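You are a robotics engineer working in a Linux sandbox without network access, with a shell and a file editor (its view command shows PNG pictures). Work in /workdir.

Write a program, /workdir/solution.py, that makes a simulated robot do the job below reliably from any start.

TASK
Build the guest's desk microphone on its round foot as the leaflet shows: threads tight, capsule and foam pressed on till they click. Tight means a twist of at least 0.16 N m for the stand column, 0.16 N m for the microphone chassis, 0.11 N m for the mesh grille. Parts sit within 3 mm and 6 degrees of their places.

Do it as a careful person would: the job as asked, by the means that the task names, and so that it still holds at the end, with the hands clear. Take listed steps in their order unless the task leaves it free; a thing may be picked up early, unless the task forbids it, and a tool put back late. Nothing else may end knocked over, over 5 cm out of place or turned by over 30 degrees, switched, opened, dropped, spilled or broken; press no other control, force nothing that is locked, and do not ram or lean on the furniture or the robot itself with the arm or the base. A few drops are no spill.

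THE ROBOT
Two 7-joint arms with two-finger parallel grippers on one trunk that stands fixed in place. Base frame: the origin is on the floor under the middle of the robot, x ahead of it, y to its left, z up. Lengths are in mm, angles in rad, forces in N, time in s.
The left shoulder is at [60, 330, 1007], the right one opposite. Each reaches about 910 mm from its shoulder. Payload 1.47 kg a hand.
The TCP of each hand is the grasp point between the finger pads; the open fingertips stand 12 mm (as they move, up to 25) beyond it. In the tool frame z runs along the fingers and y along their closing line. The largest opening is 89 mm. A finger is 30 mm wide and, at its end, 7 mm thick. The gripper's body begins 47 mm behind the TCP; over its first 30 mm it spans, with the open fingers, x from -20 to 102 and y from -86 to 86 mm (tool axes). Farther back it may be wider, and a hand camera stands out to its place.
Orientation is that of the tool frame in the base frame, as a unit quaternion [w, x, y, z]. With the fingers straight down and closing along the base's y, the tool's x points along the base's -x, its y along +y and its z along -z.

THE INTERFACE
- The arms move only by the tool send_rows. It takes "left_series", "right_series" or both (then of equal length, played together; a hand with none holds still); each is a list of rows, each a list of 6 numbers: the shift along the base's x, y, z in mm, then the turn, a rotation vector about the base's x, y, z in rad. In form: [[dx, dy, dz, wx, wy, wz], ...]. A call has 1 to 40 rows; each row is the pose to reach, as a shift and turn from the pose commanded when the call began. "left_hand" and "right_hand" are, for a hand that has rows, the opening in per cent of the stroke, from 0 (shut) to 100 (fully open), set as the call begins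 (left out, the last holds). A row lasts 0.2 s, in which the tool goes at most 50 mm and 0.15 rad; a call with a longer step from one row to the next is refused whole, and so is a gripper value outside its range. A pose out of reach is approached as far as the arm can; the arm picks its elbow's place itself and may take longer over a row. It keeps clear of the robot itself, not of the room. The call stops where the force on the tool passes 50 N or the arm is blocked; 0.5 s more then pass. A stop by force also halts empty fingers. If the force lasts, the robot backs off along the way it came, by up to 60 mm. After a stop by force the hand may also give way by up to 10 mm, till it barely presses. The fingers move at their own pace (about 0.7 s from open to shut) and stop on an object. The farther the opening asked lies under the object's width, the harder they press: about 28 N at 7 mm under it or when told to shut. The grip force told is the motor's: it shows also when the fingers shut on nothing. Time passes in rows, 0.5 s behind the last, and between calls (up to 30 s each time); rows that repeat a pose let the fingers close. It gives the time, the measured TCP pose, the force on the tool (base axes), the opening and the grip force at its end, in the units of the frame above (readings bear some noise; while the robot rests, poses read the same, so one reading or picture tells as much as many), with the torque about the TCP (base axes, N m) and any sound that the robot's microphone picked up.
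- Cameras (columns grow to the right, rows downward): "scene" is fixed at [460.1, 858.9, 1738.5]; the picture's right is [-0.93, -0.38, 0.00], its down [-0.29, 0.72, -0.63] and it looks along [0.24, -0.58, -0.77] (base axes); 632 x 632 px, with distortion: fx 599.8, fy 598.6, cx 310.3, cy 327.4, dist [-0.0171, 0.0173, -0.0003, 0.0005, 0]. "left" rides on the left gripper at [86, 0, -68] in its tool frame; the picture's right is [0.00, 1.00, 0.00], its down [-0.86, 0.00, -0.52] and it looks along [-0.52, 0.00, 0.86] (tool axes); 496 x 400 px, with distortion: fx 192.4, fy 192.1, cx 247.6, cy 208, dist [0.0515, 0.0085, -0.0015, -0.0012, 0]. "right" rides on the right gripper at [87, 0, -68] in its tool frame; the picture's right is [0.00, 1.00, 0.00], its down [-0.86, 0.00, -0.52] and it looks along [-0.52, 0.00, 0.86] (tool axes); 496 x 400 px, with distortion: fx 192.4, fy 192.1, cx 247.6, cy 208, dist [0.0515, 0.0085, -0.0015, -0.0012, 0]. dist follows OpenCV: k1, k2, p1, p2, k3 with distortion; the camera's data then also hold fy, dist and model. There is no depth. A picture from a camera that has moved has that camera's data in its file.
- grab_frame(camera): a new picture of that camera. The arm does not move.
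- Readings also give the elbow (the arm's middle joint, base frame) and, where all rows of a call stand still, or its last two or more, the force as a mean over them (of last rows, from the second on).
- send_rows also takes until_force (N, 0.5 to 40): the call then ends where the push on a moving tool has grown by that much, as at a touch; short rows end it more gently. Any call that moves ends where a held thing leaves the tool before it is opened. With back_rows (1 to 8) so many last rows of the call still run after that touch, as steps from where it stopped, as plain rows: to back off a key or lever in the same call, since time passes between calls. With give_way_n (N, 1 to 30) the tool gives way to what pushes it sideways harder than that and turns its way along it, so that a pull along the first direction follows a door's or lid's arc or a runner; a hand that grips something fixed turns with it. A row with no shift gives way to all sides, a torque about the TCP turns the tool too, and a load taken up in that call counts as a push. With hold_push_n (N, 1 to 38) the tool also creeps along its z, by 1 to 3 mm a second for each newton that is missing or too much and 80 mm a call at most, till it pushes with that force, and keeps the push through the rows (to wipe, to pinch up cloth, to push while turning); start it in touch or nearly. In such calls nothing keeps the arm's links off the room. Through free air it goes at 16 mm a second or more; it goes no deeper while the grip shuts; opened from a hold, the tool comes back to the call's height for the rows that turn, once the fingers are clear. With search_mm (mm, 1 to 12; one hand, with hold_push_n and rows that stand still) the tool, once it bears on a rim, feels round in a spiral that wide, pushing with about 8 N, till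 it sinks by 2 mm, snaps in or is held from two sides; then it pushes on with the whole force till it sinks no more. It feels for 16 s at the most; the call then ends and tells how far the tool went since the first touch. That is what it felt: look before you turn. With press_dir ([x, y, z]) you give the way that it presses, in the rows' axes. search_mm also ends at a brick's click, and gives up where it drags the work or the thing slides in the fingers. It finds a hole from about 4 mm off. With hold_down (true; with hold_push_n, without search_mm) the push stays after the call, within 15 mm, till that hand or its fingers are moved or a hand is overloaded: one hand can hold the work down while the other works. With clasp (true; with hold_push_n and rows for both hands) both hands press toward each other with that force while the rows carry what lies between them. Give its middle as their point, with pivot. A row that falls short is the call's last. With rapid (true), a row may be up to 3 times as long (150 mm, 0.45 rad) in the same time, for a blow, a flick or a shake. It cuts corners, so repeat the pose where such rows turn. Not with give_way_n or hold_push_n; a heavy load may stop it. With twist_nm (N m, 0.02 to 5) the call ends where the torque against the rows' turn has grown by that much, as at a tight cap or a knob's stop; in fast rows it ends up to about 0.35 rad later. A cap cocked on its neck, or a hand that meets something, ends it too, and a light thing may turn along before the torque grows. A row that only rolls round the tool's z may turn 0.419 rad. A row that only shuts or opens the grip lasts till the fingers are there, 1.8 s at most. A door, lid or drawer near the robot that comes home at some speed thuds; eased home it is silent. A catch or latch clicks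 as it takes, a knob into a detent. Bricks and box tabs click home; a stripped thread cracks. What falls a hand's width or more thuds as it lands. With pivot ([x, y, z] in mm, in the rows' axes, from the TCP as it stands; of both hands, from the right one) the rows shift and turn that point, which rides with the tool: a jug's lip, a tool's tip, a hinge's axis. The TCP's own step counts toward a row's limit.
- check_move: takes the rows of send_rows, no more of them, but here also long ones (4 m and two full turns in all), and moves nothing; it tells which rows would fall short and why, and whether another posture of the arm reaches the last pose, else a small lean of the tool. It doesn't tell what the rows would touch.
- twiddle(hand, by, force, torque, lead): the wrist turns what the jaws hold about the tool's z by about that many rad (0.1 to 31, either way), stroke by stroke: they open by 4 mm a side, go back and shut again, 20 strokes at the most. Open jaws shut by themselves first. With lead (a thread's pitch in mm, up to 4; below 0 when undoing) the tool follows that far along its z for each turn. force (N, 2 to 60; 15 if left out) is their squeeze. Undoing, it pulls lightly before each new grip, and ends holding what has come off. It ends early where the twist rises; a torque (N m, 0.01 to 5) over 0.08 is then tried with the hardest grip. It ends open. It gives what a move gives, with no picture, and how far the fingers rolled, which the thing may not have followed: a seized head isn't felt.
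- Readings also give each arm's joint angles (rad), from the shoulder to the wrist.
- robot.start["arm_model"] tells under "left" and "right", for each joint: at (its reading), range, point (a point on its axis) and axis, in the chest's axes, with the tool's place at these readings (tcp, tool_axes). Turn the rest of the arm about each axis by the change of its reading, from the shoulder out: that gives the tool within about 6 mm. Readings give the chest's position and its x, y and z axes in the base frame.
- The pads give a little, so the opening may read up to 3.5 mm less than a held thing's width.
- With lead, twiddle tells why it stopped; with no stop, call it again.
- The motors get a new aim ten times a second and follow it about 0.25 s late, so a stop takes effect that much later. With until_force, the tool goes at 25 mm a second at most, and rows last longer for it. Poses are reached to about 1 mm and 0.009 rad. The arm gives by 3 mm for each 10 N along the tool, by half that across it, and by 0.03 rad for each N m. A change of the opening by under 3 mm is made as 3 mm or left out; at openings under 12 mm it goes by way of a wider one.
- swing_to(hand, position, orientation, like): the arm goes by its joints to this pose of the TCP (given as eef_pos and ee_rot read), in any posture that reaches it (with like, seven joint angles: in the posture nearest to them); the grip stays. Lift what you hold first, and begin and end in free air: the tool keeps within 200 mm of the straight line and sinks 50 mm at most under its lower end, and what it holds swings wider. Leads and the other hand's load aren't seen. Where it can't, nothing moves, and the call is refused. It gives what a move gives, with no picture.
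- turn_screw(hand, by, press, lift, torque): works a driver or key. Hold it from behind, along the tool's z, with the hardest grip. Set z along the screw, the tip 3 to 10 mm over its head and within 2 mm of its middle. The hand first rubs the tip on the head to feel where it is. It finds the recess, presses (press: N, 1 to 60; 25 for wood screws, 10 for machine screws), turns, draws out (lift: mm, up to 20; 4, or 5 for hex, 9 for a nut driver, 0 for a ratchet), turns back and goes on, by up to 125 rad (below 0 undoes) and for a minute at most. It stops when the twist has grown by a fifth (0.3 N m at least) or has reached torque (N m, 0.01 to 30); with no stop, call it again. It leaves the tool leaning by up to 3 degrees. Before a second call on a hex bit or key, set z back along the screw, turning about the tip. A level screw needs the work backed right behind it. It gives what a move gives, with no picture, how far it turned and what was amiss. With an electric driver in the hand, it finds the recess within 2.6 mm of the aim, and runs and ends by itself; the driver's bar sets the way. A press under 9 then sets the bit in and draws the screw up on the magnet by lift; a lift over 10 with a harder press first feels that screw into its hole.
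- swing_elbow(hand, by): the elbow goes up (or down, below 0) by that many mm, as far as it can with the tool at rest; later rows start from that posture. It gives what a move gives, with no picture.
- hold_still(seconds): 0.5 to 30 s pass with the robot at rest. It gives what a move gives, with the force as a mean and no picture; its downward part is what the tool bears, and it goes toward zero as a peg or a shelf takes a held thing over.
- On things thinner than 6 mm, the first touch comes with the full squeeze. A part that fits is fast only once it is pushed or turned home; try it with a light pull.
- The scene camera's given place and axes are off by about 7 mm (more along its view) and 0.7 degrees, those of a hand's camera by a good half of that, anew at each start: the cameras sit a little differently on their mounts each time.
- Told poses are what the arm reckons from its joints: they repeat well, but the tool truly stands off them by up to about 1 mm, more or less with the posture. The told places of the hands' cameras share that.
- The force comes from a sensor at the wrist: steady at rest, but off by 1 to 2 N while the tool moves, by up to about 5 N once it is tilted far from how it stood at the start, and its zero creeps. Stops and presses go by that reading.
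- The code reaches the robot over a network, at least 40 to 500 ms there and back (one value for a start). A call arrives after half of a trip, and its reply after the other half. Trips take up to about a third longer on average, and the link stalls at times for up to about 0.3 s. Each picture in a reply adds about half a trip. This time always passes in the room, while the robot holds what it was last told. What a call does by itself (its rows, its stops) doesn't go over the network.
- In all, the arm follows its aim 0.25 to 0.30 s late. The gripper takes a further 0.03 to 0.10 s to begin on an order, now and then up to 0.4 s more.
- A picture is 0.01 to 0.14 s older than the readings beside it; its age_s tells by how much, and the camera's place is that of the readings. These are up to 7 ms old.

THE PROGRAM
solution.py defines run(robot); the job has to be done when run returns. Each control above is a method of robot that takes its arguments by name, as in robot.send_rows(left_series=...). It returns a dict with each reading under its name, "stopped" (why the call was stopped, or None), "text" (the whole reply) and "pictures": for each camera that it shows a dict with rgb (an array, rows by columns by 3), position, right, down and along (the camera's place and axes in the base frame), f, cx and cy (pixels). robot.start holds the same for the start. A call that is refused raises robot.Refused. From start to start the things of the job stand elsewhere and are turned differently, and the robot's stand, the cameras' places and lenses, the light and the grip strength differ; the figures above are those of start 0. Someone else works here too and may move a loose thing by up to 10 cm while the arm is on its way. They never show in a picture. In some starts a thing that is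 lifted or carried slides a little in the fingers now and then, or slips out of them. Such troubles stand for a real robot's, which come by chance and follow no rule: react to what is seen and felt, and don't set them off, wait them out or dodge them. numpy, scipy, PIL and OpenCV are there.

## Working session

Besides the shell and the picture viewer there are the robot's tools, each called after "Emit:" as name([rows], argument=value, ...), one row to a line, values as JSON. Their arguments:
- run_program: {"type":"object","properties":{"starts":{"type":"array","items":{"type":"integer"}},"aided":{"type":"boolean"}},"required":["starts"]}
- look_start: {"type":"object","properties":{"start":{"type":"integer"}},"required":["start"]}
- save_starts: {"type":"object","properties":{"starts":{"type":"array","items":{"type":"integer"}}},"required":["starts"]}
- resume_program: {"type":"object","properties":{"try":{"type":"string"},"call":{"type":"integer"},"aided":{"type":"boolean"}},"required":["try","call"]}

Start 0 reads:
time_s: 0.0
left_eef_pos: [446.7, 672.1, 1041.4]
left_ee_rot: [0.0, -0.001, 1.0, 0.0]
left_ft_force: [0.0, 0.0, 0.0]
left_torque: [0.0, 0.0, 0.0]
left_grip_width: 88.8
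left_grasp_force: 0.0
left_joint angles: [-0.436, 0.133, -0.312, 1.676, 0.042, 1.34, 2.388]
left_elbow: [132.9, 381.8, 1291.0]
right_eef_pos: [345.7, -610.4, 1100.4]
right_ee_rot: [0.0, 0.0, 1.0, 0.001]
right_ft_force: [0.0, 0.0, 0.0]
right_torque: [0.0, 0.0, 0.0]
right_grip_width: 88.8
right_grasp_force: 0.0
right_joint angles: [-0.686, -0.258, -0.077, 1.927, -0.019, 1.473, 2.382]
right_elbow: [38.9, -318.0, 1303.9]
chest position: [-0.0, -0.0, 1006.9]
chest axes: [[1.0, -0.0002, 0.0], [0.0002, 1.0, 0.0], [0.0, 0.0, 1.0]]
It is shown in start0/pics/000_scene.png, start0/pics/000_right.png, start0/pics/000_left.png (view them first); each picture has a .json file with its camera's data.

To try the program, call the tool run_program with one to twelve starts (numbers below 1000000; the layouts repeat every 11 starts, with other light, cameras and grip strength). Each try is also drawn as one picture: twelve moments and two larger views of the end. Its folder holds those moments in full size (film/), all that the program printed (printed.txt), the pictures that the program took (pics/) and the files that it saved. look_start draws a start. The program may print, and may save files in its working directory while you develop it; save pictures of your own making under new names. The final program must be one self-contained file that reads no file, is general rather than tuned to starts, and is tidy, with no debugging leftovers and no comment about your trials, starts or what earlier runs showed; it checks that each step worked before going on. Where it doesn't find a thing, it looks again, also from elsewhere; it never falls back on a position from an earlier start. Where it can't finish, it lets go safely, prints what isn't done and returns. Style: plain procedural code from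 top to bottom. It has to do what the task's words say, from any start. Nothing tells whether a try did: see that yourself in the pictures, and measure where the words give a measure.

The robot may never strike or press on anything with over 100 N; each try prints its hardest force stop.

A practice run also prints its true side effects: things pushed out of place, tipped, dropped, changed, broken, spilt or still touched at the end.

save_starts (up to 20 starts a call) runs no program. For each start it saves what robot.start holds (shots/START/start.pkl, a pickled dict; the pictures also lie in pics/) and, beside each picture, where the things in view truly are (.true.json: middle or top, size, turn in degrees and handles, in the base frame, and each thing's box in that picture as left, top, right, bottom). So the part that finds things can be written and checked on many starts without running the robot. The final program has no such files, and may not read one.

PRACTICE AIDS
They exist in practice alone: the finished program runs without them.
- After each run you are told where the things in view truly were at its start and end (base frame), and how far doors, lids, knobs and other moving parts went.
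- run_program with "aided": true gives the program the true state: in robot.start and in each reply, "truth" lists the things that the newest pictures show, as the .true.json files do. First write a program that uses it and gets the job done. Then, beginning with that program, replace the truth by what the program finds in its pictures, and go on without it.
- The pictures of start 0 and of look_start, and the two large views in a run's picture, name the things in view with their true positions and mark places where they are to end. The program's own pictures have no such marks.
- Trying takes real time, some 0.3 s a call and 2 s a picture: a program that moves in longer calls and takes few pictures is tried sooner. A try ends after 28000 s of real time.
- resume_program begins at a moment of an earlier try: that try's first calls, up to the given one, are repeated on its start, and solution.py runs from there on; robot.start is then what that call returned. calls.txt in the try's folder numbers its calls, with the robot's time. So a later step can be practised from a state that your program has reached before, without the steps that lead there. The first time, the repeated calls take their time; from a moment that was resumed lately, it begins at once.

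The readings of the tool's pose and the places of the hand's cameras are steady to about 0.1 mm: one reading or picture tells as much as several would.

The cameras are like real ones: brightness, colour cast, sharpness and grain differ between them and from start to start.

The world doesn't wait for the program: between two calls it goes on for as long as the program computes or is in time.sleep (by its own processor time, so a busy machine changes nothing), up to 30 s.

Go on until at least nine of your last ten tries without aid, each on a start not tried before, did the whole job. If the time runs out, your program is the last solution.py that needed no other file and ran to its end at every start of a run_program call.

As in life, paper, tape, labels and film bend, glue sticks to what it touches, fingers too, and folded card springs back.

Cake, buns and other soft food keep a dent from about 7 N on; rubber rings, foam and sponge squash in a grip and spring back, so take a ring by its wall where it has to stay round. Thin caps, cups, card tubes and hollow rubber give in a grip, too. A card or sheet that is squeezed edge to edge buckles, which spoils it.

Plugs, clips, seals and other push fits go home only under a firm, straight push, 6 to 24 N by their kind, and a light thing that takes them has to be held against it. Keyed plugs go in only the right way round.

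```bash
cd /workdir; ls -laR . | head -50; cat start0/pics/*.json; nproc; free -g; python3 -c "import cv2, scipy, numpy; print(cv2.__version__, scipy.__version__, numpy.__version__)"; pip list 2>/dev/null
```

```text
.:
total 16
drwxr-xr-x  4 agent agent 4096 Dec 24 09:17 .
drwxr-xr-x 22 root  root  4096 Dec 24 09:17 ..
drwxr-xr-x  2 agent agent 4096 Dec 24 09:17 pics
drwxr-xr-x  3 agent agent 4096 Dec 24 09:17 start0

./pics:
total 8
drwxr-xr-x 2 agent agent 4096 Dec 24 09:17 .
drwxr-xr-x 4 agent agent 4096 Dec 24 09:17 ..

./start0:
total 12
drwxr-xr-x 3 agent agent 4096 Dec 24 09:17 .
drwxr-xr-x 4 agent agent 4096 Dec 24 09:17 ..
drwxr-xr-x 2 agent agent 4096 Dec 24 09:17 pics

./start0/pics:
total 1244
drwxr-xr-x 2 agent agent   4096 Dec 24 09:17 .
drwxr-xr-x 3 agent agent   4096 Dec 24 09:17 ..
-rw-r--r-- 1 agent agent    274 Jan  1  1970 000_left.json
-rw-r--r-- 1 agent agent 329928 Jan  1  1970 000_left.png
-rw-r--r-- 1 agent agent    275 Jan  1  1970 000_right.json
-rw-r--r-- 1 agent agent 308127 Jan  1  1970 000_right.png
-rw-r--r-- 1 agent agent    272 Jan  1  1970 000_scene.json
-rw-r--r-- 1 agent agent 609067 Jan  1  1970 000_scene.png
{"position": [359.7, 672.2, 1108.7], "right": [-0.0013, 1.0, -0.0024], "down": [0.8545, 0.0023, 0.5194], "along": [0.5194, -0.0013, -0.8545], "f": 192.4, "cx": 247.6, "cy": 208.0, "fy": 192.1, "dist": [0.0515, 0.0085, -0.0015, -0.0012, 0], "model": "radial", "age_s": 0.093}{"position": [258.7, -610.3, 1169.0], "right": [-0.0009, 1.0, -0.0012], "down": [0.8545, 0.0014, 0.5194], "along": [0.5194, -0.0006, -0.8545], "f": 192.4, "cx": 247.6, "cy": 208.0, "fy": 192.1, "dist": [0.0515, 0.0085, -0.0015, -0.0012, 0], "model": "radial", "age_s": 0.081}{"position": [460.1, 858.9, 1738.5], "right": [-0.925, -0.38, 0.0], "down": [-0.2944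, 0.7168, -0.632], "along": [0.2401, -0.5846, -0.7749], "f": 599.8, "cx": 310.3, "cy": 327.4, "fy": 598.6, "dist": [-0.0171, 0.0173, -0.0003, 0.0005, 0], "model": "radial", "age_s": 0.072}2
               total        used        free      shared  buff/cache   available
Mem:               3           0           3           0           0           3
Swap:              0           0           0
4.12.0 1.16.1 2.3.5
```

View /workdir/start0/pics/000_scene.png

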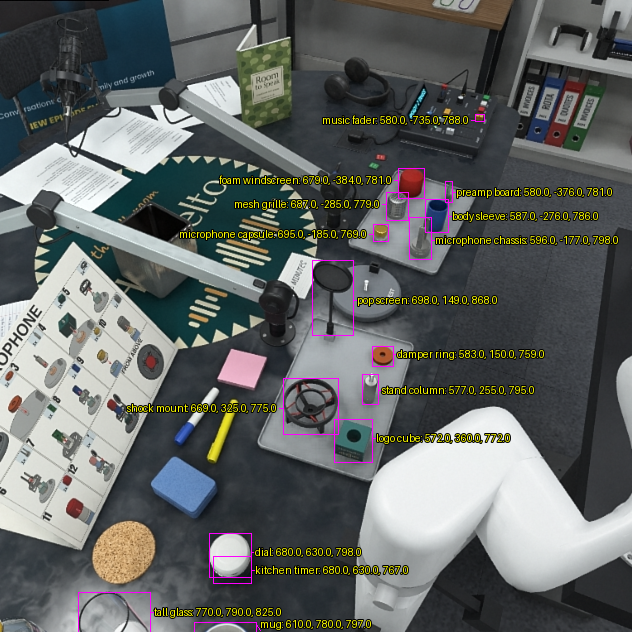

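View /workdir/start0/pics/000_right.png

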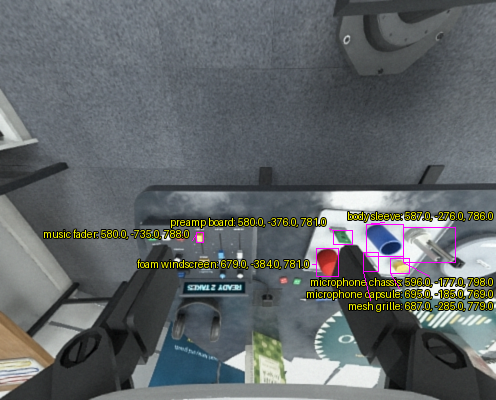

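View /workdir/start0/pics/000_left.png

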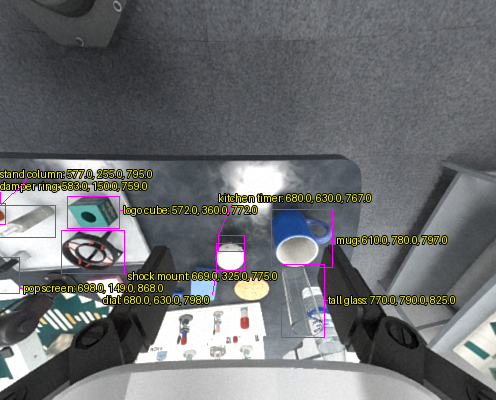

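Emit:
save_starts(starts=[0,1,2,3,4,5,6,7,8,9,10,11,12,13,14,15,16,17,18,19])

```text
shots/0: start.pkl, pics/000_scene.true.json, pics/000_right.true.json, pics/000_left.true.json
shots/1: start.pkl, pics/000_scene.true.json, pics/000_right.true.json, pics/000_left.true.json
shots/2: start.pkl, pics/000_scene.true.json, pics/000_right.true.json, pics/000_left.true.json
shots/3: start.pkl, pics/000_scene.true.json, pics/000_right.true.json, pics/000_left.true.json
shots/4: start.pkl, pics/000_scene.true.json, pics/000_right.true.json, pics/000_left.true.json
shots/5: start.pkl, pics/000_scene.true.json, pics/000_right.true.json, pics/000_left.true.json
shots/6: start.pkl, pics/000_scene.true.json, pics/000_right.true.json, pics/000_left.true.json
shots/7: start.pkl, pics/000_scene.true.json, pics/000_right.true.json, pics/000_left.true.json
shots/8: start.pkl, pics/000_scene.true.json, pics/000_right.true.json, pics/000_left.true.json
shots/9: start.pkl, pics/000_scene.true.json, pics/000_right.true.json, pics/000_left.true.json
shots/10: start.pkl, pics/000_scene.true.json, pics/000_right.true.json, pics/000_left.true.json
shots/11: start.pkl, pics/000_scene.true.json, pics/000_right.true.json, pics/000_left.true.json
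shots/12: start.pkl, pics/000_scene.true.json, pics/000_right.true.json, pics/000_left.true.json
shots/13: start.pkl, pics/000_scene.true.json, pics/000_right.true.json, pics/000_left.true.json
shots/14: start.pkl, pics/000_scene.true.json, pics/000_right.true.json, pics/000_left.true.json
shots/15: start.pkl, pics/000_scene.true.json, pics/000_right.true.json, pics/000_left.true.json
shots/16: start.pkl, pics/000_scene.true.json, pics/000_right.true.json, pics/000_left.true.json
shots/17: start.pkl, pics/000_scene.true.json, pics/000_right.true.json, pics/000_left.true.json
shots/18: start.pkl, pics/000_scene.true.json, pics/000_right.true.json, pics/000_left.true.json
shots/19: start.pkl, pics/000_scene.true.json, pics/000_right.true.json, pics/000_left.true.json
```

```bash
cd /workdir; ls shots/0/pics; python3 -c "
import json,pickle
d=json.load(open('shots/0/pics/000_scene.true.json'))
print(type(d))
if isinstance(d,dict):
    for k,v in d.items():
        if isinstance(v,list):
            for t in v: print(k,t)
        else: print(k,v)
else:
    for t in d: print(t)
s=pickle.load(open('shots/0/start.pkl','rb'))
for k,v in s.items():
    if k=='pictures':
        for c,p in v.items(): print(c,{a:(b if a!='rgb' else b.shape) for a,b in p.items()})
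    else: print(k,repr(v))
"
```

```text
000_left.json
000_left.png
000_left.true.json
000_right.json
000_right.png
000_right.true.json
000_scene.json
000_scene.png
000_scene.true.json
<class 'dict'>
time_s 0.0
things {'name': 'damper ring', 'centre': [583.0, 150.0, 759.0], 'size': [42.0, 42.0, 10.0], 'yaw': -87.0, 'tilt': 0, 'foot_top_z': [754.0, 764.0], 'box': [372, 346, 393, 366]}
things {'name': 'logo cube', 'centre': [572.0, 360.0, 772.0], 'size': [52.0, 52.0, 36.0], 'yaw': -87.0, 'tilt': 0, 'foot_top_z': [754.0, 790.0], 'box': [334, 419, 372, 462]}
things {'name': 'shock mount', 'centre': [669.0, 325.0, 775.0], 'size': [100.0, 100.0, 42.0], 'yaw': -87.0, 'tilt': 0, 'foot_top_z': [754.0, 796.0], 'box': [283, 378, 338, 434]}
things {'name': 'preamp board', 'centre': [580.0, -376.0, 781.0], 'size': [31.0, 2.0, 54.0], 'yaw': -95.0, 'tilt': 3, 'foot_top_z': [754.0, 808.0], 'box': [445, 181, 452, 202]}
things {'name': 'body sleeve', 'centre': [587.0, -276.0, 786.0], 'size': [48.0, 48.0, 64.0], 'yaw': -95.0, 'tilt': 0, 'foot_top_z': [754.0, 818.0], 'box': [425, 199, 448, 232]}
things {'name': 'pop screen', 'centre': [698.0, 149.0, 868.0], 'size': [14.0, 76.0, 228.0], 'yaw': -87.0, 'tilt': 2, 'foot_top_z': [754.0, 982.0], 'box': [312, 260, 353, 335]}
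things {'name': 'stand column', 'centre': [577.0, 255.0, 795.0], 'size': [24.0, 24.0, 82.0], 'yaw': -87.0, 'tilt': 0, 'foot_top_z': [754.0, 836.0], 'box': [362, 374, 378, 404]}
things {'name': 'microphone chassis', 'centre': [596.0, -177.0, 798.0], 'size': [48.0, 48.0, 88.0], 'yaw': -95.0, 'tilt': 0, 'foot_top_z': [754.0, 842.0], 'box': [409, 217, 431, 259]}
things {'name': 'microphone capsule', 'centre': [695.0, -185.0, 769.0], 'size': [36.0, 36.0, 30.0], 'yaw': -95.0, 'tilt': 0, 'foot_top_z': [754.0, 784.0], 'box': [373, 224, 388, 241]}
things {'name': 'mesh grille', 'centre': [687.0, -285.0, 779.0], 'size': [48.0, 48.0, 50.0], 'yaw': -95.0, 'tilt': 0, 'foot_top_z': [754.0, 804.0], 'box': [386, 192, 408, 220]}
things {'name': 'foam windscreen', 'centre': [679.0, -384.0, 781.0], 'size': [59.0, 59.0, 54.0], 'yaw': -95.0, 'tilt': 0, 'foot_top_z': [754.0, 808.0], 'box': [398, 168, 424, 198]}
things {'name': 'mug', 'centre': [610.0, 780.0, 797.0], 'size': [116.0, 78.0, 95.0], 'yaw': 110.0, 'tilt': 0, 'foot_top_z': [750.0, 845.0], 'handles': [[592.0, 830.0, 805.0]], 'box': [194, 622, 256, 655]}
things {'name': 'dial', 'centre': [680.0, 630.0, 798.0], 'moves': 'turns', 'axis': [0.0, 0.0, -1.0], 'pivot': [680.0, 630.0, 789.0], 'now': 0.0, 'shut_open': [0.0, 355.0], 'box': [209, 533, 251, 577]}
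things {'name': 'kitchen timer', 'centre': [680.0, 630.0, 767.0], 'size': [62.0, 62.0, 34.0], 'yaw': -80.0, 'tilt': 0, 'foot_top_z': [750.0, 784.0], 'box': [213, 556, 251, 583]}
things {'name': 'music fader', 'centre': [580.0, -735.0, 788.0], 'handles': [[580.0, -735.0, 789.0]], 'moves': 'slides', 'axis': [1.0, 0.0, 0.0], 'now': 0.0, 'shut_open': [0.0, 60.0], 'box': [475, 114, 484, 121]}
things {'name': 'tall glass', 'centre': [770.0, 790.0, 825.0], 'size': [64.0, 62.0, 150.0], 'yaw': -90.0, 'tilt': 0, 'foot_top_z': [750.0, 900.0], 'box': [78, 592, 150, 655]}
stopped None
text 'time_s: 0.0\nleft_eef_pos: [446.7, 672.1, 1041.4]\nleft_ee_rot: [0.0, -0.001, 1.0, 0.0]\nleft_ft_force: [0.0, 0.0, 0.0]\nleft_torque: [0.0, 0.0, 0.0]\nleft_grip_width: 88.8\nleft_grasp_force: 0.0\nleft_joint angles: [-0.436, 0.133, -0.312, 1.676, 0.042, 1.34, 2.388]\nleft_elbow: [132.9, 381.8, 1291.0]\nright_eef_pos: [345.7, -610.4, 1100.4]\nright_ee_rot: [0.0, 0.0, 1.0, 0.001]\nright_ft_force: [0.0, 0.0, 0.0]\nright_torque: [0.0, 0.0, 0.0]\nright_grip_width: 88.8\nright_grasp_force: 0.0\nright_joint angles: [-0.686, -0.258, -0.077, 1.927, -0.019, 1.473, 2.382]\nright_elbow: [38.9, -318.0, 1303.9]\nchest position: [-0.0, -0.0, 1006.9]\nchest axes: [[1.0, -0.0002, 0.0], [0.0002, 1.0, 0.0], [0.0, 0.0, 1.0]]'
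time_s 0.0
left_eef_pos [446.7, 672.1, 1041.4]
left_ee_rot [0.0, -0.001, 1.0, 0.0]
left_ft_force [0.0, 0.0, 0.0]
left_torque [0.0, 0.0, 0.0]
left_grip_width 88.8
left_grasp_force 0.0
left_joint angles [-0.436, 0.133, -0.312, 1.676, 0.042, 1.34, 2.388]
left_elbow [132.9, 381.8, 1291.0]
right_eef_pos [345.7, -610.4, 1100.4]
right_ee_rot [0.0, 0.0, 1.0, 0.001]
right_ft_force [0.0, 0.0, 0.0]
right_torque [0.0, 0.0, 0.0]
right_grip_width 88.8
right_grasp_force 0.0
right_joint angles [-0.686, -0.258, -0.077, 1.927, -0.019, 1.473, 2.382]
right_elbow [38.9, -318.0, 1303.9]
chest position [-0.0, -0.0, 1006.9]
chest axes [[1.0, -0.0002, 0.0], [0.0002, 1.0, 0.0], [0.0, 0.0, 1.0]]
scene {'position': array([ 460.1,  858.9, 1738.5]), 'right': array([-0.925, -0.38 ,  0.   ]), 'down': array([-0.2944,  0.7168, -0.632 ]), 'along': array([ 0.2401, -0.5846, -0.7749]), 'f': 599.8, 'cx': 310.3, 'cy': 327.4, 'fy': 598.6, 'dist': array([-0.0171,  0.0173, -0.0003,  0.0005,  0.    ]), 'model': 'radial', 'age_s': 0.072, 'rgb': (632, 632, 3)}
right {'position': array([ 258.7, -610.3, 1169. ]), 'right': array([-9.0e-04,  1.0e+00, -1.2e-03]), 'down': array([0.8545, 0.0014, 0.5194]), 'along': array([ 5.194e-01, -6.000e-04, -8.545e-01]), 'f': 192.4, 'cx': 247.6, 'cy': 208.0, 'fy': 192.1, 'dist': array([ 0.0515,  0.0085, -0.0015, -0.0012,  0.    ]), 'model': 'radial', 'age_s': 0.081, 'rgb': (400, 496, 3)}
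left {'position': array([ 359.7,  672.2, 1108.7]), 'right': array([-0.0013,  1.    , -0.0024]), 'down': array([0.8545, 0.0023, 0.5194]), 'along': array([ 0.5194, -0.0013, -0.8545]), 'f': 192.4, 'cx': 247.6, 'cy': 208.0, 'fy': 192.1, 'dist': array([ 0.0515,  0.0085, -0.0015, -0.0012,  0.    ]), 'model': 'radial', 'age_s': 0.093, 'rgb': (400, 496, 3)}
arm_model {'left': {'at': [-0.43581, 0.13282, -0.31206, 1.67482, 0.04154, 1.34024, 2.38813], 'range': [[-3.05433, 3.05433], [-2.02458, 2.05949], [-3.05433, 3.05433], [-0.05236, 3.15905], [-3.05433, 3.05433], [-1.65806, 3.10669], [-3.05433, 3.05433]], 'point': [[60.0, 330.0, 0.0], [60.0, 330.0, 0.0], [95.2, 346.4, 290.4], [133.2, 381.9, 283.8], [391.2, 620.1, 281.1], [391.2, 620.1, 281.1], [446.6, 672.2, 184.1]], 'axis': [[0.0, 0.0, -1.0], [-0.4221, 0.9065, 0.0], [-0.12, -0.0559, -0.9912], [-0.6777, 0.7343, 0.0406], [-0.7092, -0.6671, 0.2281], [-0.6852, 0.7284, 0.0002], [-0.0001, -0.0004, 1.0]], 'slides': [False, False, False, False, False, False, False], 'tcp': [446.6, 672.3, 34.3], 'tool_axes': [[-1.0, -0.0014, -0.0001], [-0.0014, 1.0, 0.0004], [0.0001, 0.0004, -1.0]]}, 'right': {'at': [-0.68539, -0.25883, -0.07679, 1.92684, -0.01885, 1.47341, 2.3829], 'range': [[-3.05433, 3.05433], [-2.02458, 2.05949], [-3.05433, 3.05433], [-0.05236, 3.15905], [-3.05433, 3.05433], [-1.65806, 3.10669], [-3.05433, 3.05433]], 'point': [[60.0, -330.0, 0.0], [60.0, -330.0, 0.0], [1.9, -282.5, 283.2], [38.6, -317.7, 296.6], [290.6, -558.3, 340.3], [290.6, -558.3, 340.3], [345.9, -610.4, 243.2]], 'axis': [[0.0, 0.0, 1.0], [0.6329, 0.7742, 0.0], [-0.1981, 0.162, 0.9667], [0.6885, 0.725, 0.0196], [0.723, -0.6839, -0.0978], [0.6873, 0.7264, 0.0008], [0.0002, 0.001, -1.0]], 'slides': [False, False, False, False, False, False, False], 'tcp': [345.9, -610.3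, 93.4], 'tool_axes': [[-1.0, -0.001, -0.0002], [-0.001, 1.0, 0.001], [0.0002, 0.001, -1.0]]}}
```

```bash
cd /workdir; mkdir -p w; python3 -c "
import json,pickle,cv2,numpy as np
ims=[]
for i in range(20):
    s=pickle.load(open(f'shots/{i}/start.pkl','rb'))
    p=s['pictures']['scene']
    print(i,s['left_eef_pos'],s['right_eef_pos'],s['chest position'],p['position'],p['along'],p['f'],p['rgb'].shape, s['pictures']['left']['f'],s['pictures']['left']['rgb'].shape)
    ims.append(cv2.resize(p['rgb'][:,:,::-1],(632,632)))
for k in range(2):
    cv2.imwrite(f'w/sc{k}.png',np.vstack([np.hstack(ims[6*k+3*j:6*k+3*j+3]) for j in range(2)]))
for i in range(20):
    d=json.load(open(f'shots/{i}/pics/000_scene.true.json'))
    print(i,' | '.join('%s %s %s'%(t['name'].split()[-1],[int(x) for x in t['centre']],t.get('yaw')) for t in d['things'][:11]))
"
```

```text
0 [446.7, 672.1, 1041.4] [345.7, -610.4, 1100.4] [-0.0, -0.0, 1006.9] [ 460.1  858.9 1738.5] [ 0.2401 -0.5846 -0.7749] 599.8 (632, 632, 3) 192.4 (400, 496, 3)
1 [388.8, 251.3, 1073.8] [377.1, -574.3, 1070.5] [-0.0, 0.0, 1006.9] [ 487.8  993.1 1584.7] [ 0.2184 -0.6854 -0.6947] 559.3 (632, 632, 3) 192.4 (400, 496, 3)
2 [446.1, 223.5, 1004.9] [536.6, -261.4, 1010.7] [0.1, -0.1, 1007.0] [ 138.   800.5 2093.8] [ 0.3781 -0.4085 -0.8308] 702.5 (632, 632, 3) 192.4 (400, 496, 3)
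3 [419.4, 195.9, 1087.7] [436.0, -158.4, 1069.1] [0.0, 0.1, 1006.9] [ 507.8  871.9 1678.6] [ 0.2028 -0.6145 -0.7624] 569.6 (632, 632, 3) 192.4 (400, 496, 3)
4 [472.0, 641.4, 999.8] [323.0, -631.8, 1077.3] [-0.2, -0.0, 1007.0] [ 335.6 -968.1 1513.2] [ 0.2562  0.7791 -0.5722] 801.9 (632, 632, 3) 192.4 (400, 496, 3)
5 [401.8, 229.2, 1041.4] [459.7, -656.7, 1080.3] [0.0, -0.1, 1007.1] [ 184.2  513.4 1889.4] [ 0.4535 -0.2145 -0.865 ] 537.5 (632, 632, 3) 192.4 (400, 496, 3)
6 [469.8, 292.5, 993.7] [459.3, -657.1, 991.7] [0.0, 0.1, 1007.1] [ 226.8 -759.2 1755.1] [ 0.2767  0.6691 -0.6897] 754.1 (632, 632, 3) 192.4 (400, 496, 3)
7 [428.9, 172.8, 1017.3] [436.5, -153.8, 1006.4] [0.0, -0.0, 1007.0] [  17.   827.2 1540.3] [ 0.616  -0.4984 -0.6101] 534.1 (632, 632, 3) 192.4 (400, 496, 3)
8 [402.1, 229.5, 1082.9] [443.7, -132.9, 1043.2] [0.0, -0.2, 1007.2] [ 302.6  992.2 1494.6] [ 0.4248 -0.6896 -0.5865] 520.9 (632, 632, 3) 192.4 (400, 496, 3)
9 [437.8, 148.6, 1007.3] [327.8, -627.8, 1089.3] [-0.1, 0.1, 1007.0] [ 407.4 -718.4 1808.3] [ 0.1327  0.6043 -0.7856] 649.7 (632, 632, 3) 192.4 (400, 496, 3)
10 [441.6, 138.4, 995.9] [419.5, -195.0, 1050.6] [-0.1, 0.0, 1007.1] [ 266.3 1226.1 1723.9] [ 0.3665 -0.7154 -0.5949] 754.9 (632, 632, 3) 192.4 (400, 496, 3)
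11 [366.2, 138.2, 1088.6] [423.5, -187.4, 1042.4] [0.1, -0.1, 1006.9] [ 167.8  886.6 1470. ] [ 0.5551 -0.6211 -0.5533] 524.4 (632, 632, 3) 192.4 (400, 496, 3)
12 [436.5, 245.5, 1049.8] [377.5, -574.4, 1089.4] [0.2, 0.0, 1007.0] [ 365.5  753.6 1806.8] [ 0.3385 -0.4403 -0.8316] 558.5 (632, 632, 3) 192.4 (400, 496, 3)
13 [430.0, 171.6, 1040.7] [348.8, -608.2, 992.2] [-0.2, 0.1, 1006.9] [ 121.3 -635.8 1753.8] [ 0.374   0.5748 -0.7278] 709.1 (632, 632, 3) 192.4 (400, 496, 3)
14 [416.8, 200.4, 1063.9] [405.4, -223.3, 1048.8] [0.1, 0.1, 1007.1] [ 351.3  754.  1744.7] [ 0.3793 -0.478  -0.7922] 567.7 (632, 632, 3) 192.4 (400, 496, 3)
15 [433.7, 161.0, 1072.9] [323.1, -631.8, 994.3] [0.1, 0.0, 1006.9] [ 199.5 -779.1 1655.2] [ 0.3897  0.6309 -0.6709] 729.7 (632, 632, 3) 192.4 (400, 496, 3)
16 [407.9, 218.4, 1099.3] [460.0, -656.4, 1077.6] [-0.0, 0.0, 1006.9] [ 474.9  958.6 1626.7] [ 0.2825 -0.6503 -0.7052] 550.3 (632, 632, 3) 192.4 (400, 496, 3)
17 [399.4, 233.6, 1057.5] [459.1, -657.2, 1015.0] [0.1, 0.1, 1007.0] [ 225.5 -697.3 1809.9] [ 0.2803  0.6274 -0.7265] 725.6 (632, 632, 3) 192.4 (400, 496, 3)
18 [341.4, 615.1, 1088.0] [437.8, -149.4, 1028.1] [-0.1, -0.0, 1007.0] [ 342.8  978.8 1568.6] [ 0.3514 -0.6679 -0.656 ] 563.4 (632, 632, 3) 192.4 (400, 496, 3)
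19 [413.5, 208.0, 1041.5] [372.9, -579.2, 1084.3] [0.0, -0.1, 1007.1] [ 438.7 -910.9 1525.4] [ 0.1153  0.81   -0.575 ] 823.8 (632, 632, 3) 192.4 (400, 496, 3)
0 ring [583, 150, 759] -87.0 | cube [572, 360, 772] -87.0 | mount [669, 325, 775] -87.0 | board [580, -376, 781] -95.0 | sleeve [587, -276, 786] -95.0 | screen [698, 149, 868] -87.0 | column [577, 255, 795] -87.0 | chassis [596, -177, 798] -95.0 | capsule [695, -185, 769] -95.0 | grille [687, -285, 779] -95.0 | windscreen [679, -384, 781] -95.0
1 ring [569, 247, 759] -92.0 | cube [575, 457, 772] -92.0 | mount [669, 414, 775] -92.0 | board [591, -312, 781] -91.0 | sleeve [591, -212, 786] -91.0 | screen [683, 236, 868] -92.0 | column [572, 352, 795] -92.0 | chassis [593, -112, 798] -91.0 | capsule [693, -114, 769] -91.0 | grille [691, -214, 779] -91.0 | windscreen [690, -314, 781] -91.0
2 ring [534, 164, 759] -85.0 | cube [516, 373, 772] -85.0 | mount [614, 341, 775] -85.0 | board [524, -373, 781] -94.0 | sleeve [530, -274, 786] -94.0 | screen [649, 166, 868] -85.0 | column [525, 269, 795] -85.0 | chassis [538, -174, 798] -94.0 | capsule [638, -182, 769] -94.0 | grille [630, -281, 779] -94.0 | windscreen [622, -381, 781] -94.0
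3 ring [576, 193, 759] -94.0 | cube [592, 402, 772] -94.0 | mount [684, 355, 775] -94.0 | board [578, -397, 781] -84.0 | sleeve [566, -298, 786] -84.0 | screen [690, 177, 868] -94.0 | column [584, 298, 795] -94.0 | chassis [556, -198, 798] -84.0 | capsule [655, -188, 769] -84.0 | grille [666, -287, 779] -84.0 | windscreen [676, -387, 781] -84.0
4 ring [635, 113, 759] -89.0 | cube [633, 323, 772] -89.0 | mount [728, 284, 775] -89.0 | board [611, -454, 781] -88.0 | sleeve [606, -354, 786] -88.0 | screen [750, 107, 868] -89.0 | column [634, 218, 795] -89.0 | chassis [603, -254, 798] -88.0 | capsule [703, -251, 769] -88.0 | grille [706, -351, 779] -88.0 | windscreen [709, -451, 781] -88.0
5 ring [614, 232, 759] -88.0 | cube [607, 442, 772] -88.0 | mount [703, 405, 775] -88.0 | board [634, -333, 781] -93.0 | sleeve [638, -234, 786] -93.0 | screen [729, 229, 868] -88.0 | column [610, 337, 795] -88.0 | chassis [643, -134, 798] -93.0 | capsule [743, -139, 769] -93.0 | grille [738, -239, 779] -93.0 | windscreen [732, -339, 781] -93.0
6 ring [570, 209, 759] -86.0 | cube [555, 419, 772] -86.0 | mount [653, 386, 775] -86.0 | board [563, -330, 781] -88.0 | sleeve [558, -230, 786] -88.0 | screen [685, 211, 868] -86.0 | column [563, 314, 795] -86.0 | chassis [554, -130, 798] -88.0 | capsule [654, -126, 769] -88.0 | grille [658, -226, 779] -88.0 | windscreen [662, -326, 781] -88.0
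7 ring [506, 204, 759] -91.0 | cube [508, 414, 772] -91.0 | mount [602, 373, 775] -91.0 | board [508, -350, 781] -96.0 | sleeve [517, -250, 786] -96.0 | screen [620, 196, 868] -91.0 | column [507, 309, 795] -91.0 | chassis [527, -151, 798] -96.0 | capsule [627, -161, 769] -96.0 | grille [616, -260, 779] -96.0 | windscreen [606, -360, 781] -96.0
8 ring [570, 240, 759] -95.0 | cube [589, 449, 772] -95.0 | mount [680, 401, 775] -95.0 | board [576, -337, 781] -85.0 | sleeve [565, -238, 786] -85.0 | screen [684, 222, 868] -95.0 | column [579, 344, 795] -95.0 | chassis [556, -138, 798] -85.0 | capsule [656, -129, 769] -85.0 | grille [665, -229, 779] -85.0 | windscreen [674, -328, 781] -85.0
9 ring [563, 117, 759] -94.0 | cube [579, 326, 772] -94.0 | mount [670, 280, 775] -94.0 | board [563, -419, 781] -88.0 | sleeve [559, -319, 786] -88.0 | screen [677, 102, 868] -94.0 | column [571, 222, 795] -94.0 | chassis [556, -219, 798] -88.0 | capsule [656, -216, 769] -88.0 | grille [659, -316, 779] -88.0 | windscreen [662, -416, 781] -88.0
10 ring [612, 182, 759] -85.0 | cube [596, 391, 772] -85.0 | mount [694, 359, 775] -85.0 | board [629, -396, 781] -88.0 | sleeve [623, -296, 786] -88.0 | screen [728, 184, 868] -85.0 | column [604, 287, 795] -85.0 | chassis [618, -196, 798] -88.0 | capsule [718, -192, 769] -88.0 | grille [723, -291, 779] -88.0 | windscreen [727, -391, 781] -88.0
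11 ring [583, 150, 759] -87.0 | cube [572, 360, 772] -87.0 | mount [669, 325, 775] -87.0 | board [580, -376, 781] -95.0 | sleeve [587, -276, 786] -95.0 | screen [698, 149, 868] -87.0 | column [577, 255, 795] -87.0 | chassis [596, -177, 798] -95.0 | capsule [695, -185, 769] -95.0 | grille [687, -285, 779] -95.0 | windscreen [679, -384, 781] -95.0
12 ring [569, 247, 759] -92.0 | cube [575, 457, 772] -92.0 | mount [669, 414, 775] -92.0 | board [591, -312, 781] -91.0 | sleeve [591, -212, 786] -91.0 | screen [683, 236, 868] -92.0 | column [572, 352, 795] -92.0 | chassis [593, -112, 798] -91.0 | capsule [693, -114, 769] -91.0 | grille [691, -214, 779] -91.0 | windscreen [690, -314, 781] -91.0
13 ring [534, 164, 759] -85.0 | cube [516, 373, 772] -85.0 | mount [614, 341, 775] -85.0 | board [524, -373, 781] -94.0 | sleeve [530, -274, 786] -94.0 | screen [649, 166, 868] -85.0 | column [525, 269, 795] -85.0 | chassis [538, -174, 798] -94.0 | capsule [638, -182, 769] -94.0 | grille [630, -281, 779] -94.0 | windscreen [622, -381, 781] -94.0
14 ring [576, 193, 759] -94.0 | cube [592, 402, 772] -94.0 | mount [684, 355, 775] -94.0 | board [578, -397, 781] -84.0 | sleeve [566, -298, 786] -84.0 | screen [690, 177, 868] -94.0 | column [584, 298, 795] -94.0 | chassis [556, -198, 798] -84.0 | capsule [655, -188, 769] -84.0 | grille [666, -287, 779] -84.0 | windscreen [676, -387, 781] -84.0
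15 ring [635, 113, 759] -89.0 | cube [633, 323, 772] -89.0 | mount [728, 284, 775] -89.0 | board [611, -454, 781] -88.0 | sleeve [606, -354, 786] -88.0 | screen [750, 107, 868] -89.0 | column [634, 218, 795] -89.0 | chassis [603, -254, 798] -88.0 | capsule [703, -251, 769] -88.0 | grille [706, -351, 779] -88.0 | windscreen [709, -451, 781] -88.0
16 ring [614, 232, 759] -88.0 | cube [607, 442, 772] -88.0 | mount [703, 405, 775] -88.0 | board [634, -333, 781] -93.0 | sleeve [638, -234, 786] -93.0 | screen [729, 229, 868] -88.0 | column [610, 337, 795] -88.0 | chassis [643, -134, 798] -93.0 | capsule [743, -139, 769] -93.0 | grille [738, -239, 779] -93.0 | windscreen [732, -339, 781] -93.0
17 ring [570, 209, 759] -86.0 | cube [555, 419, 772] -86.0 | mount [653, 386, 775] -86.0 | board [564, -330, 781] -88.0 | sleeve [558, -230, 786] -88.0 | screen [685, 211, 868] -86.0 | column [562, 314, 795] -86.0 | chassis [554, -130, 798] -88.0 | capsule [654, -126, 769] -88.0 | grille [658, -226, 779] -88.0 | windscreen [662, -326, 781] -88.0
18 ring [506, 204, 759] -91.0 | cube [508, 414, 772] -91.0 | mount [602, 373, 775] -91.0 | board [508, -350, 781] -96.0 | sleeve [517, -250, 786] -96.0 | screen [620, 196, 868] -91.0 | column [507, 309, 795] -91.0 | chassis [527, -151, 798] -96.0 | capsule [627, -161, 769] -96.0 | grille [616, -260, 779] -96.0 | windscreen [606, -360, 781] -96.0
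19 ring [570, 240, 759] -95.0 | cube [589, 449, 772] -95.0 | mount [680, 400, 775] -95.0 | board [576, -337, 781] -85.0 | sleeve [565, -238, 786] -85.0 | screen [684, 222, 868] -95.0 | column [579, 344, 795] -95.0 | chassis [556, -138, 798] -85.0 | capsule [656, -129, 769] -85.0 | grille [665, -229, 779] -85.0 | windscreen [674, -328, 781] -85.0
```

View /workdir/w/sc0.png

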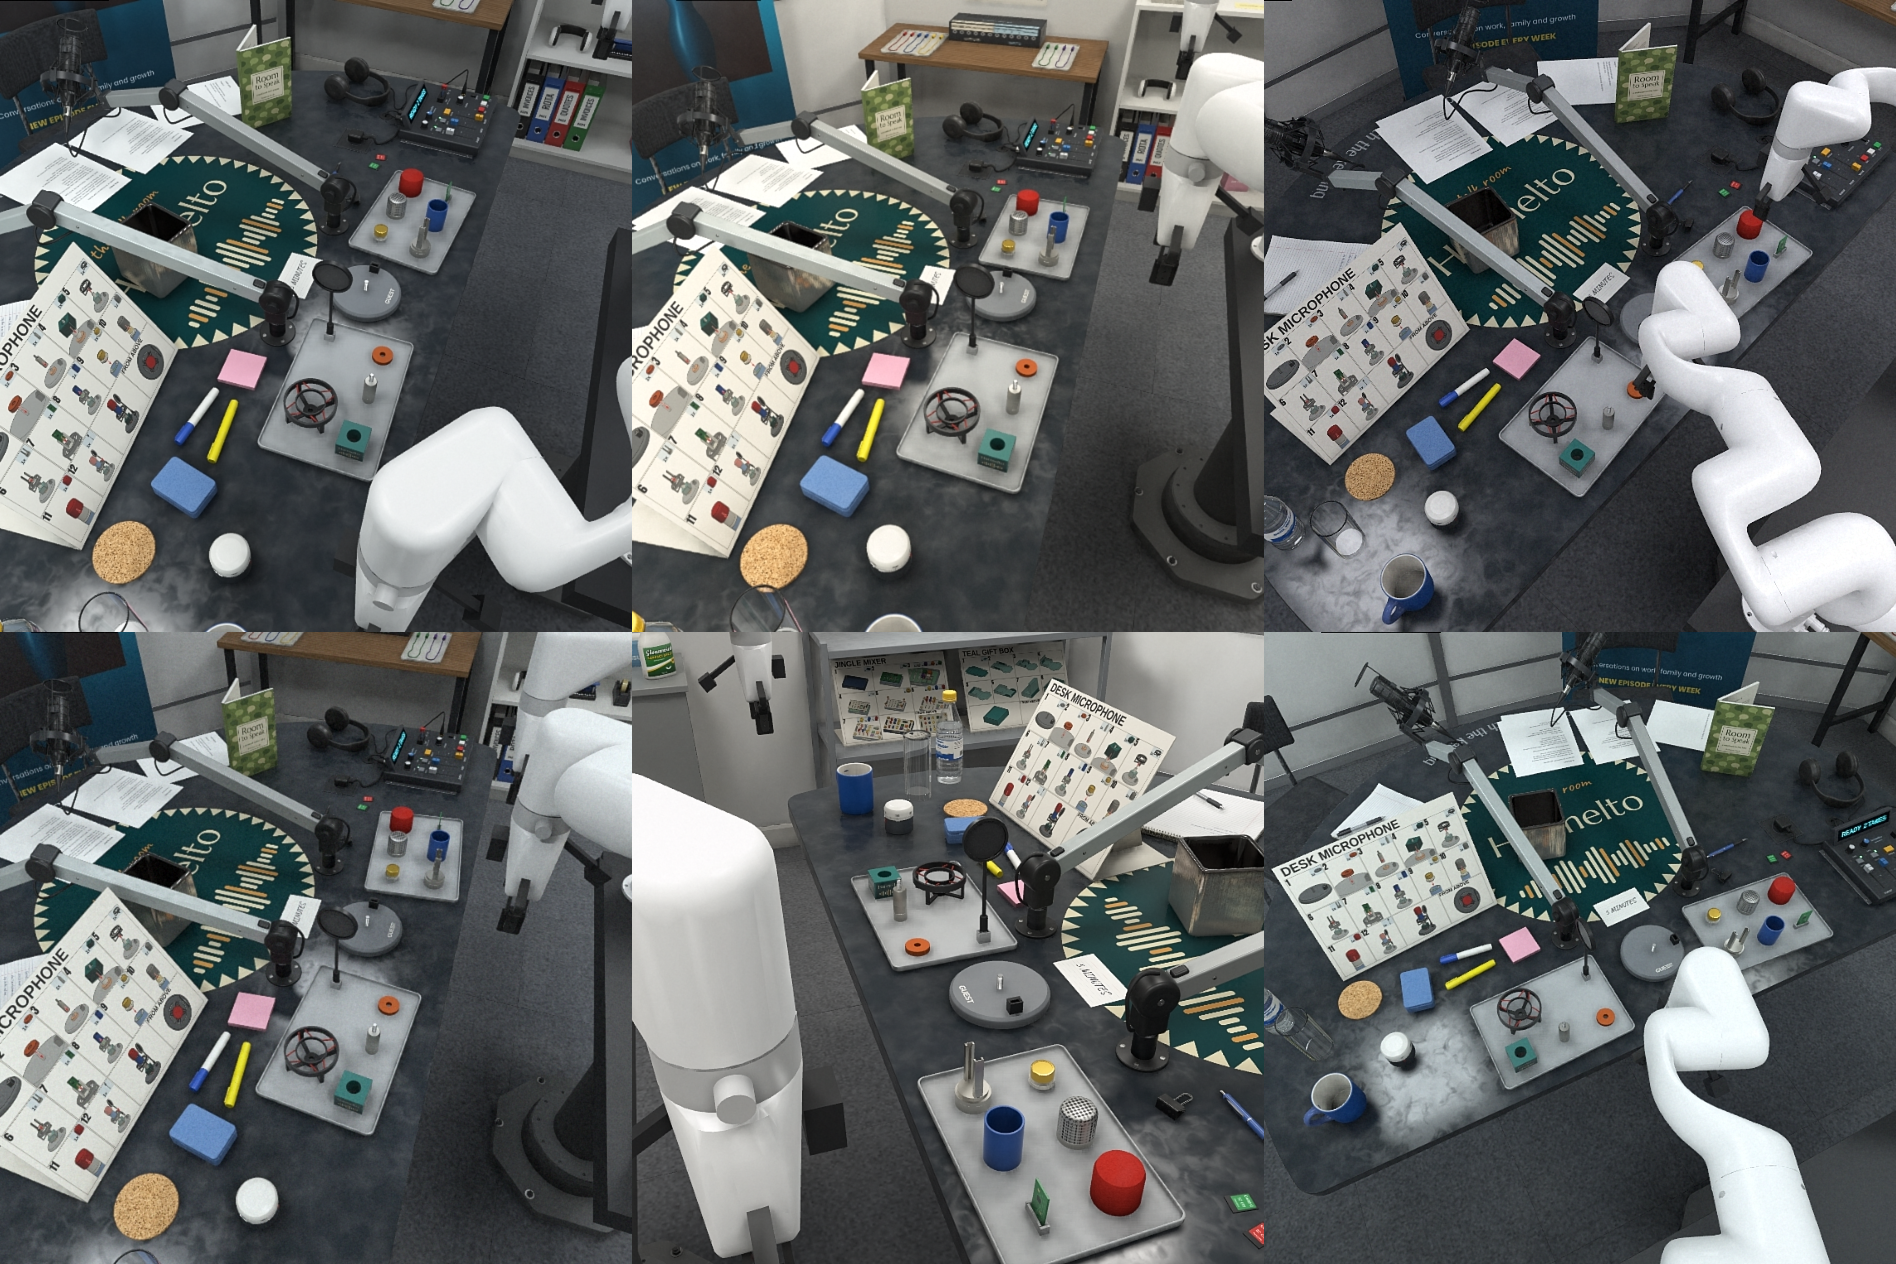

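View /workdir/w/sc1.png

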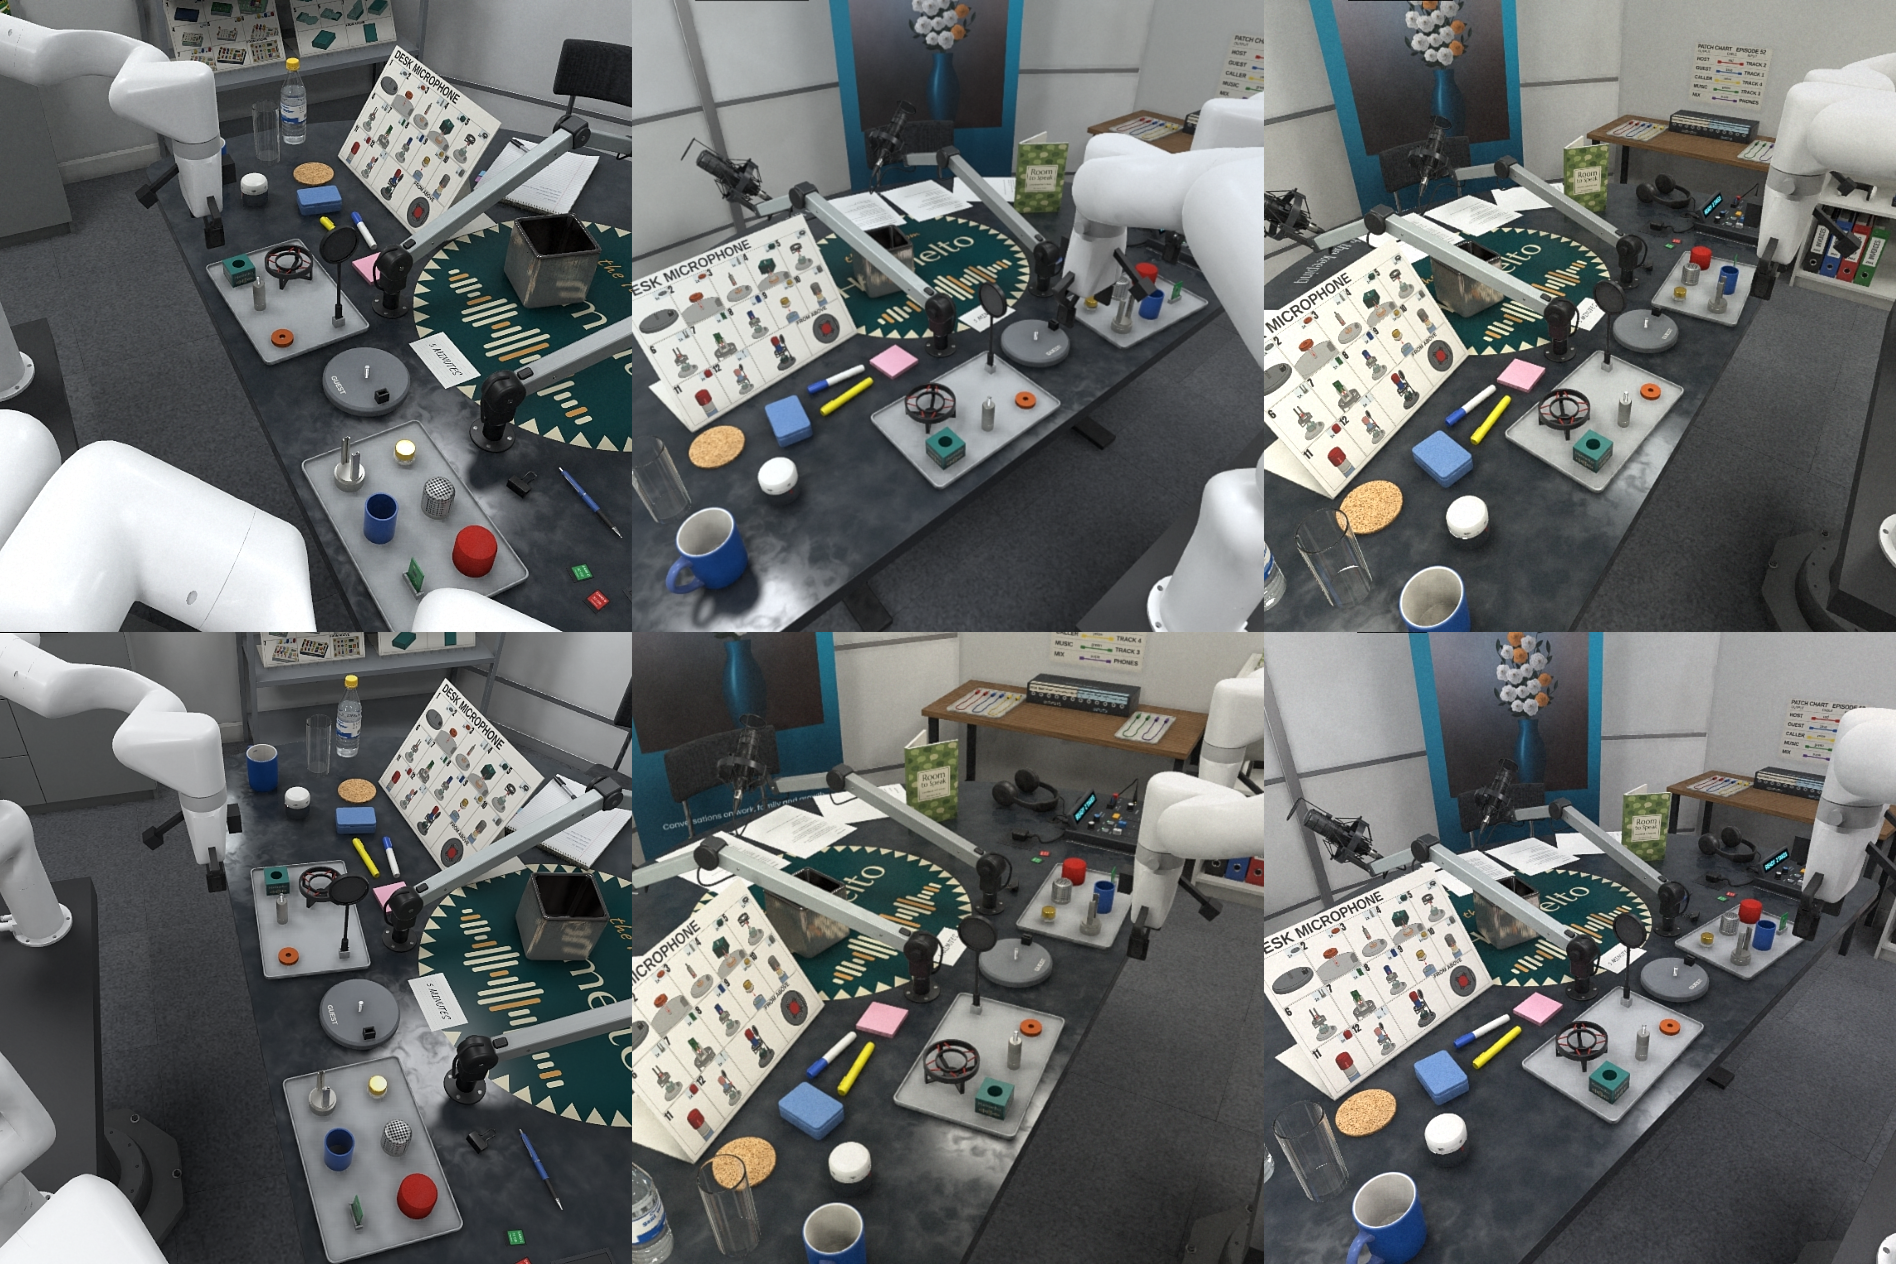

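```bash
cd /workdir; cat > w/lib.py <<'E'
import numpy as np, cv2, pickle, json, glob, os
from scipy.spatial.transform import Rotation as Rot
def K(p): return np.array([[p['f'],0,p['cx']],[0,p.get('fy',p['f']),p['cy']],[0,0,1.]])
def Rc(p): return np.array([p['right'],p['down'],p['along']],float)
def proj(p,X):
    X=np.atleast_2d(np.asarray(X,float)); c=(X-np.asarray(p['position']))@Rc(p).T
    x=c[:,0]/c[:,2]; y=c[:,1]/c[:,2]; k1,k2,p1,p2,k3=p['dist']; r=x*x+y*y
    s=1+k1*r+k2*r*r+k3*r**3
    u=x*s+2*p1*x*y+p2*(r+2*x*x); v=y*s+p1*(r+2*y*y)+2*p2*x*y
    return np.c_[u*p['f']+p['cx'],v*p['fy']+p['cy']]
def ray(p,uv):
    uv=np.asarray(uv,float).reshape(-1,1,2)
    n=cv2.undistortPointsIter(uv,K(p),np.asarray(p['dist'],float),None,None,(3,50,1e-9)).reshape(-1,2)
    d=np.c_[n,np.ones(len(n))]@Rc(p); return d/np.linalg.norm(d,axis=1,keepdims=True)
def onz(p,uv,z):
    d=ray(p,uv); o=np.asarray(p['position'],float); return o+d*((z-o[2])/d[:,2])[:,None]
def tri(obs):
    A=np.zeros((3,3));b=np.zeros(3)
    for p,uv in obs:
        d=ray(p,uv)[0]; M=np.eye(3)-np.outer(d,d); A+=M; b+=M@np.asarray(p['position'])
    return np.linalg.solve(A,b)
def start(i): return pickle.load(open(f'/workdir/shots/{i}/start.pkl','rb'))
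def loadpic(f):
    p=json.load(open(f[:-4]+'.json')); p['rgb']=cv2.imread(f)[:,:,::-1].copy()
    for k in ('position','right','down','along','dist'): p[k]=np.array(p[k],float)
    return p
E
cd w; python3 -c "
from lib import *
for i in range(11):
    for c in ('scene','left','right'):
        d=json.load(open(f'../shots/{i}/pics/000_{c}.true.json'))
        print(i,c,[(t['name'],t['centre'],t.get('yaw')) for t in d['things'] if t['name'] in('kitchen timer','music fader')],[k for k in d if k not in('time_s','things')], sorted(set(t['name'] for t in d['things'])) if i==0 else '')
p=start(0)['pictures']['scene']
print(onz(p,[[83,548],[177,345]],750))
print(onz(p,[[366,293],[279,335],[335,225]],755))
p=start(7)['pictures']['scene']
print(onz(p,[[698-632,430],[858-632,333]],750))
"
```

```text
0 scene [('kitchen timer', [680.0, 630.0, 767.0], -80.0), ('music fader', [580.0, -735.0, 788.0], None)] [] ['body sleeve', 'damper ring', 'dial', 'foam windscreen', 'kitchen timer', 'logo cube', 'mesh grille', 'microphone capsule', 'microphone chassis', 'mug', 'music fader', 'pop screen', 'preamp board', 'shock mount', 'stand column', 'tall glass']
0 left [('kitchen timer', [680.0, 630.0, 767.0], -80.0), ('music fader', [580.0, -735.0, 788.0], None)] [] ['body sleeve', 'damper ring', 'dial', 'foam windscreen', 'kitchen timer', 'logo cube', 'mesh grille', 'microphone capsule', 'microphone chassis', 'mug', 'music fader', 'pop screen', 'preamp board', 'shock mount', 'stand column', 'tall glass']
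0 right [('kitchen timer', [680.0, 630.0, 767.0], -80.0), ('music fader', [580.0, -735.0, 788.0], None)] [] ['body sleeve', 'damper ring', 'dial', 'foam windscreen', 'kitchen timer', 'logo cube', 'mesh grille', 'microphone capsule', 'microphone chassis', 'mug', 'music fader', 'pop screen', 'preamp board', 'shock mount', 'stand column', 'tall glass']
1 scene [('music fader', [580.0, -685.0, 788.0], None)] [] 
1 left [('music fader', [580.0, -685.0, 788.0], None)] [] 
1 right [('music fader', [580.0, -685.0, 788.0], None)] [] 
2 scene [] [] 
2 left [] [] 
2 right [] [] 
3 scene [] [] 
3 left [] [] 
3 right [] [] 
4 scene [('kitchen timer', [730.0, 580.0, 767.0], -80.0), ('music fader', [630.0, -785.0, 788.0], None)] [] 
4 left [('kitchen timer', [730.0, 580.0, 767.0], -80.0), ('music fader', [630.0, -785.0, 788.0], None)] [] 
4 right [('kitchen timer', [730.0, 580.0, 767.0], -80.0), ('music fader', [630.0, -785.0, 788.0], None)] [] 
5 scene [('music fader', [630.0, -685.0, 788.0], None)] [] 
5 left [('music fader', [630.0, -685.0, 788.0], None)] [] 
5 right [('music fader', [630.0, -685.0, 788.0], None)] [] 
6 scene [('music fader', [580.0, -685.0, 788.0], None)] [] 
6 left [('music fader', [580.0, -685.0, 788.0], None)] [] 
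6 right [('music fader', [580.0, -685.0, 788.0], None)] [] 
7 scene [] [] 
7 left [] [] 
7 right [] [] 
8 scene [] [] 
8 left [] [] 
8 right [] [] 
9 scene [('music fader', [580.0, -785.0, 788.0], None)] [] 
9 left [('music fader', [580.0, -785.0, 788.0], None)] [] 
9 right [('music fader', [580.0, -785.0, 788.0], None)] [] 
10 scene [] [] 
10 left [] [] 
10 right [] [] 
[[ 933.60482599  687.75443461  750.        ]
 [1004.78768919  262.26923569  750.        ]]
[[ 687.96266106  -21.40264673  755.        ]
 [ 817.65876797  160.88138291  755.        ]
 [ 832.38466574 -207.43159816  755.        ]]
[[859.01238278 757.62892684 750.        ]
 [924.7640448  352.35719401 750.        ]]
```

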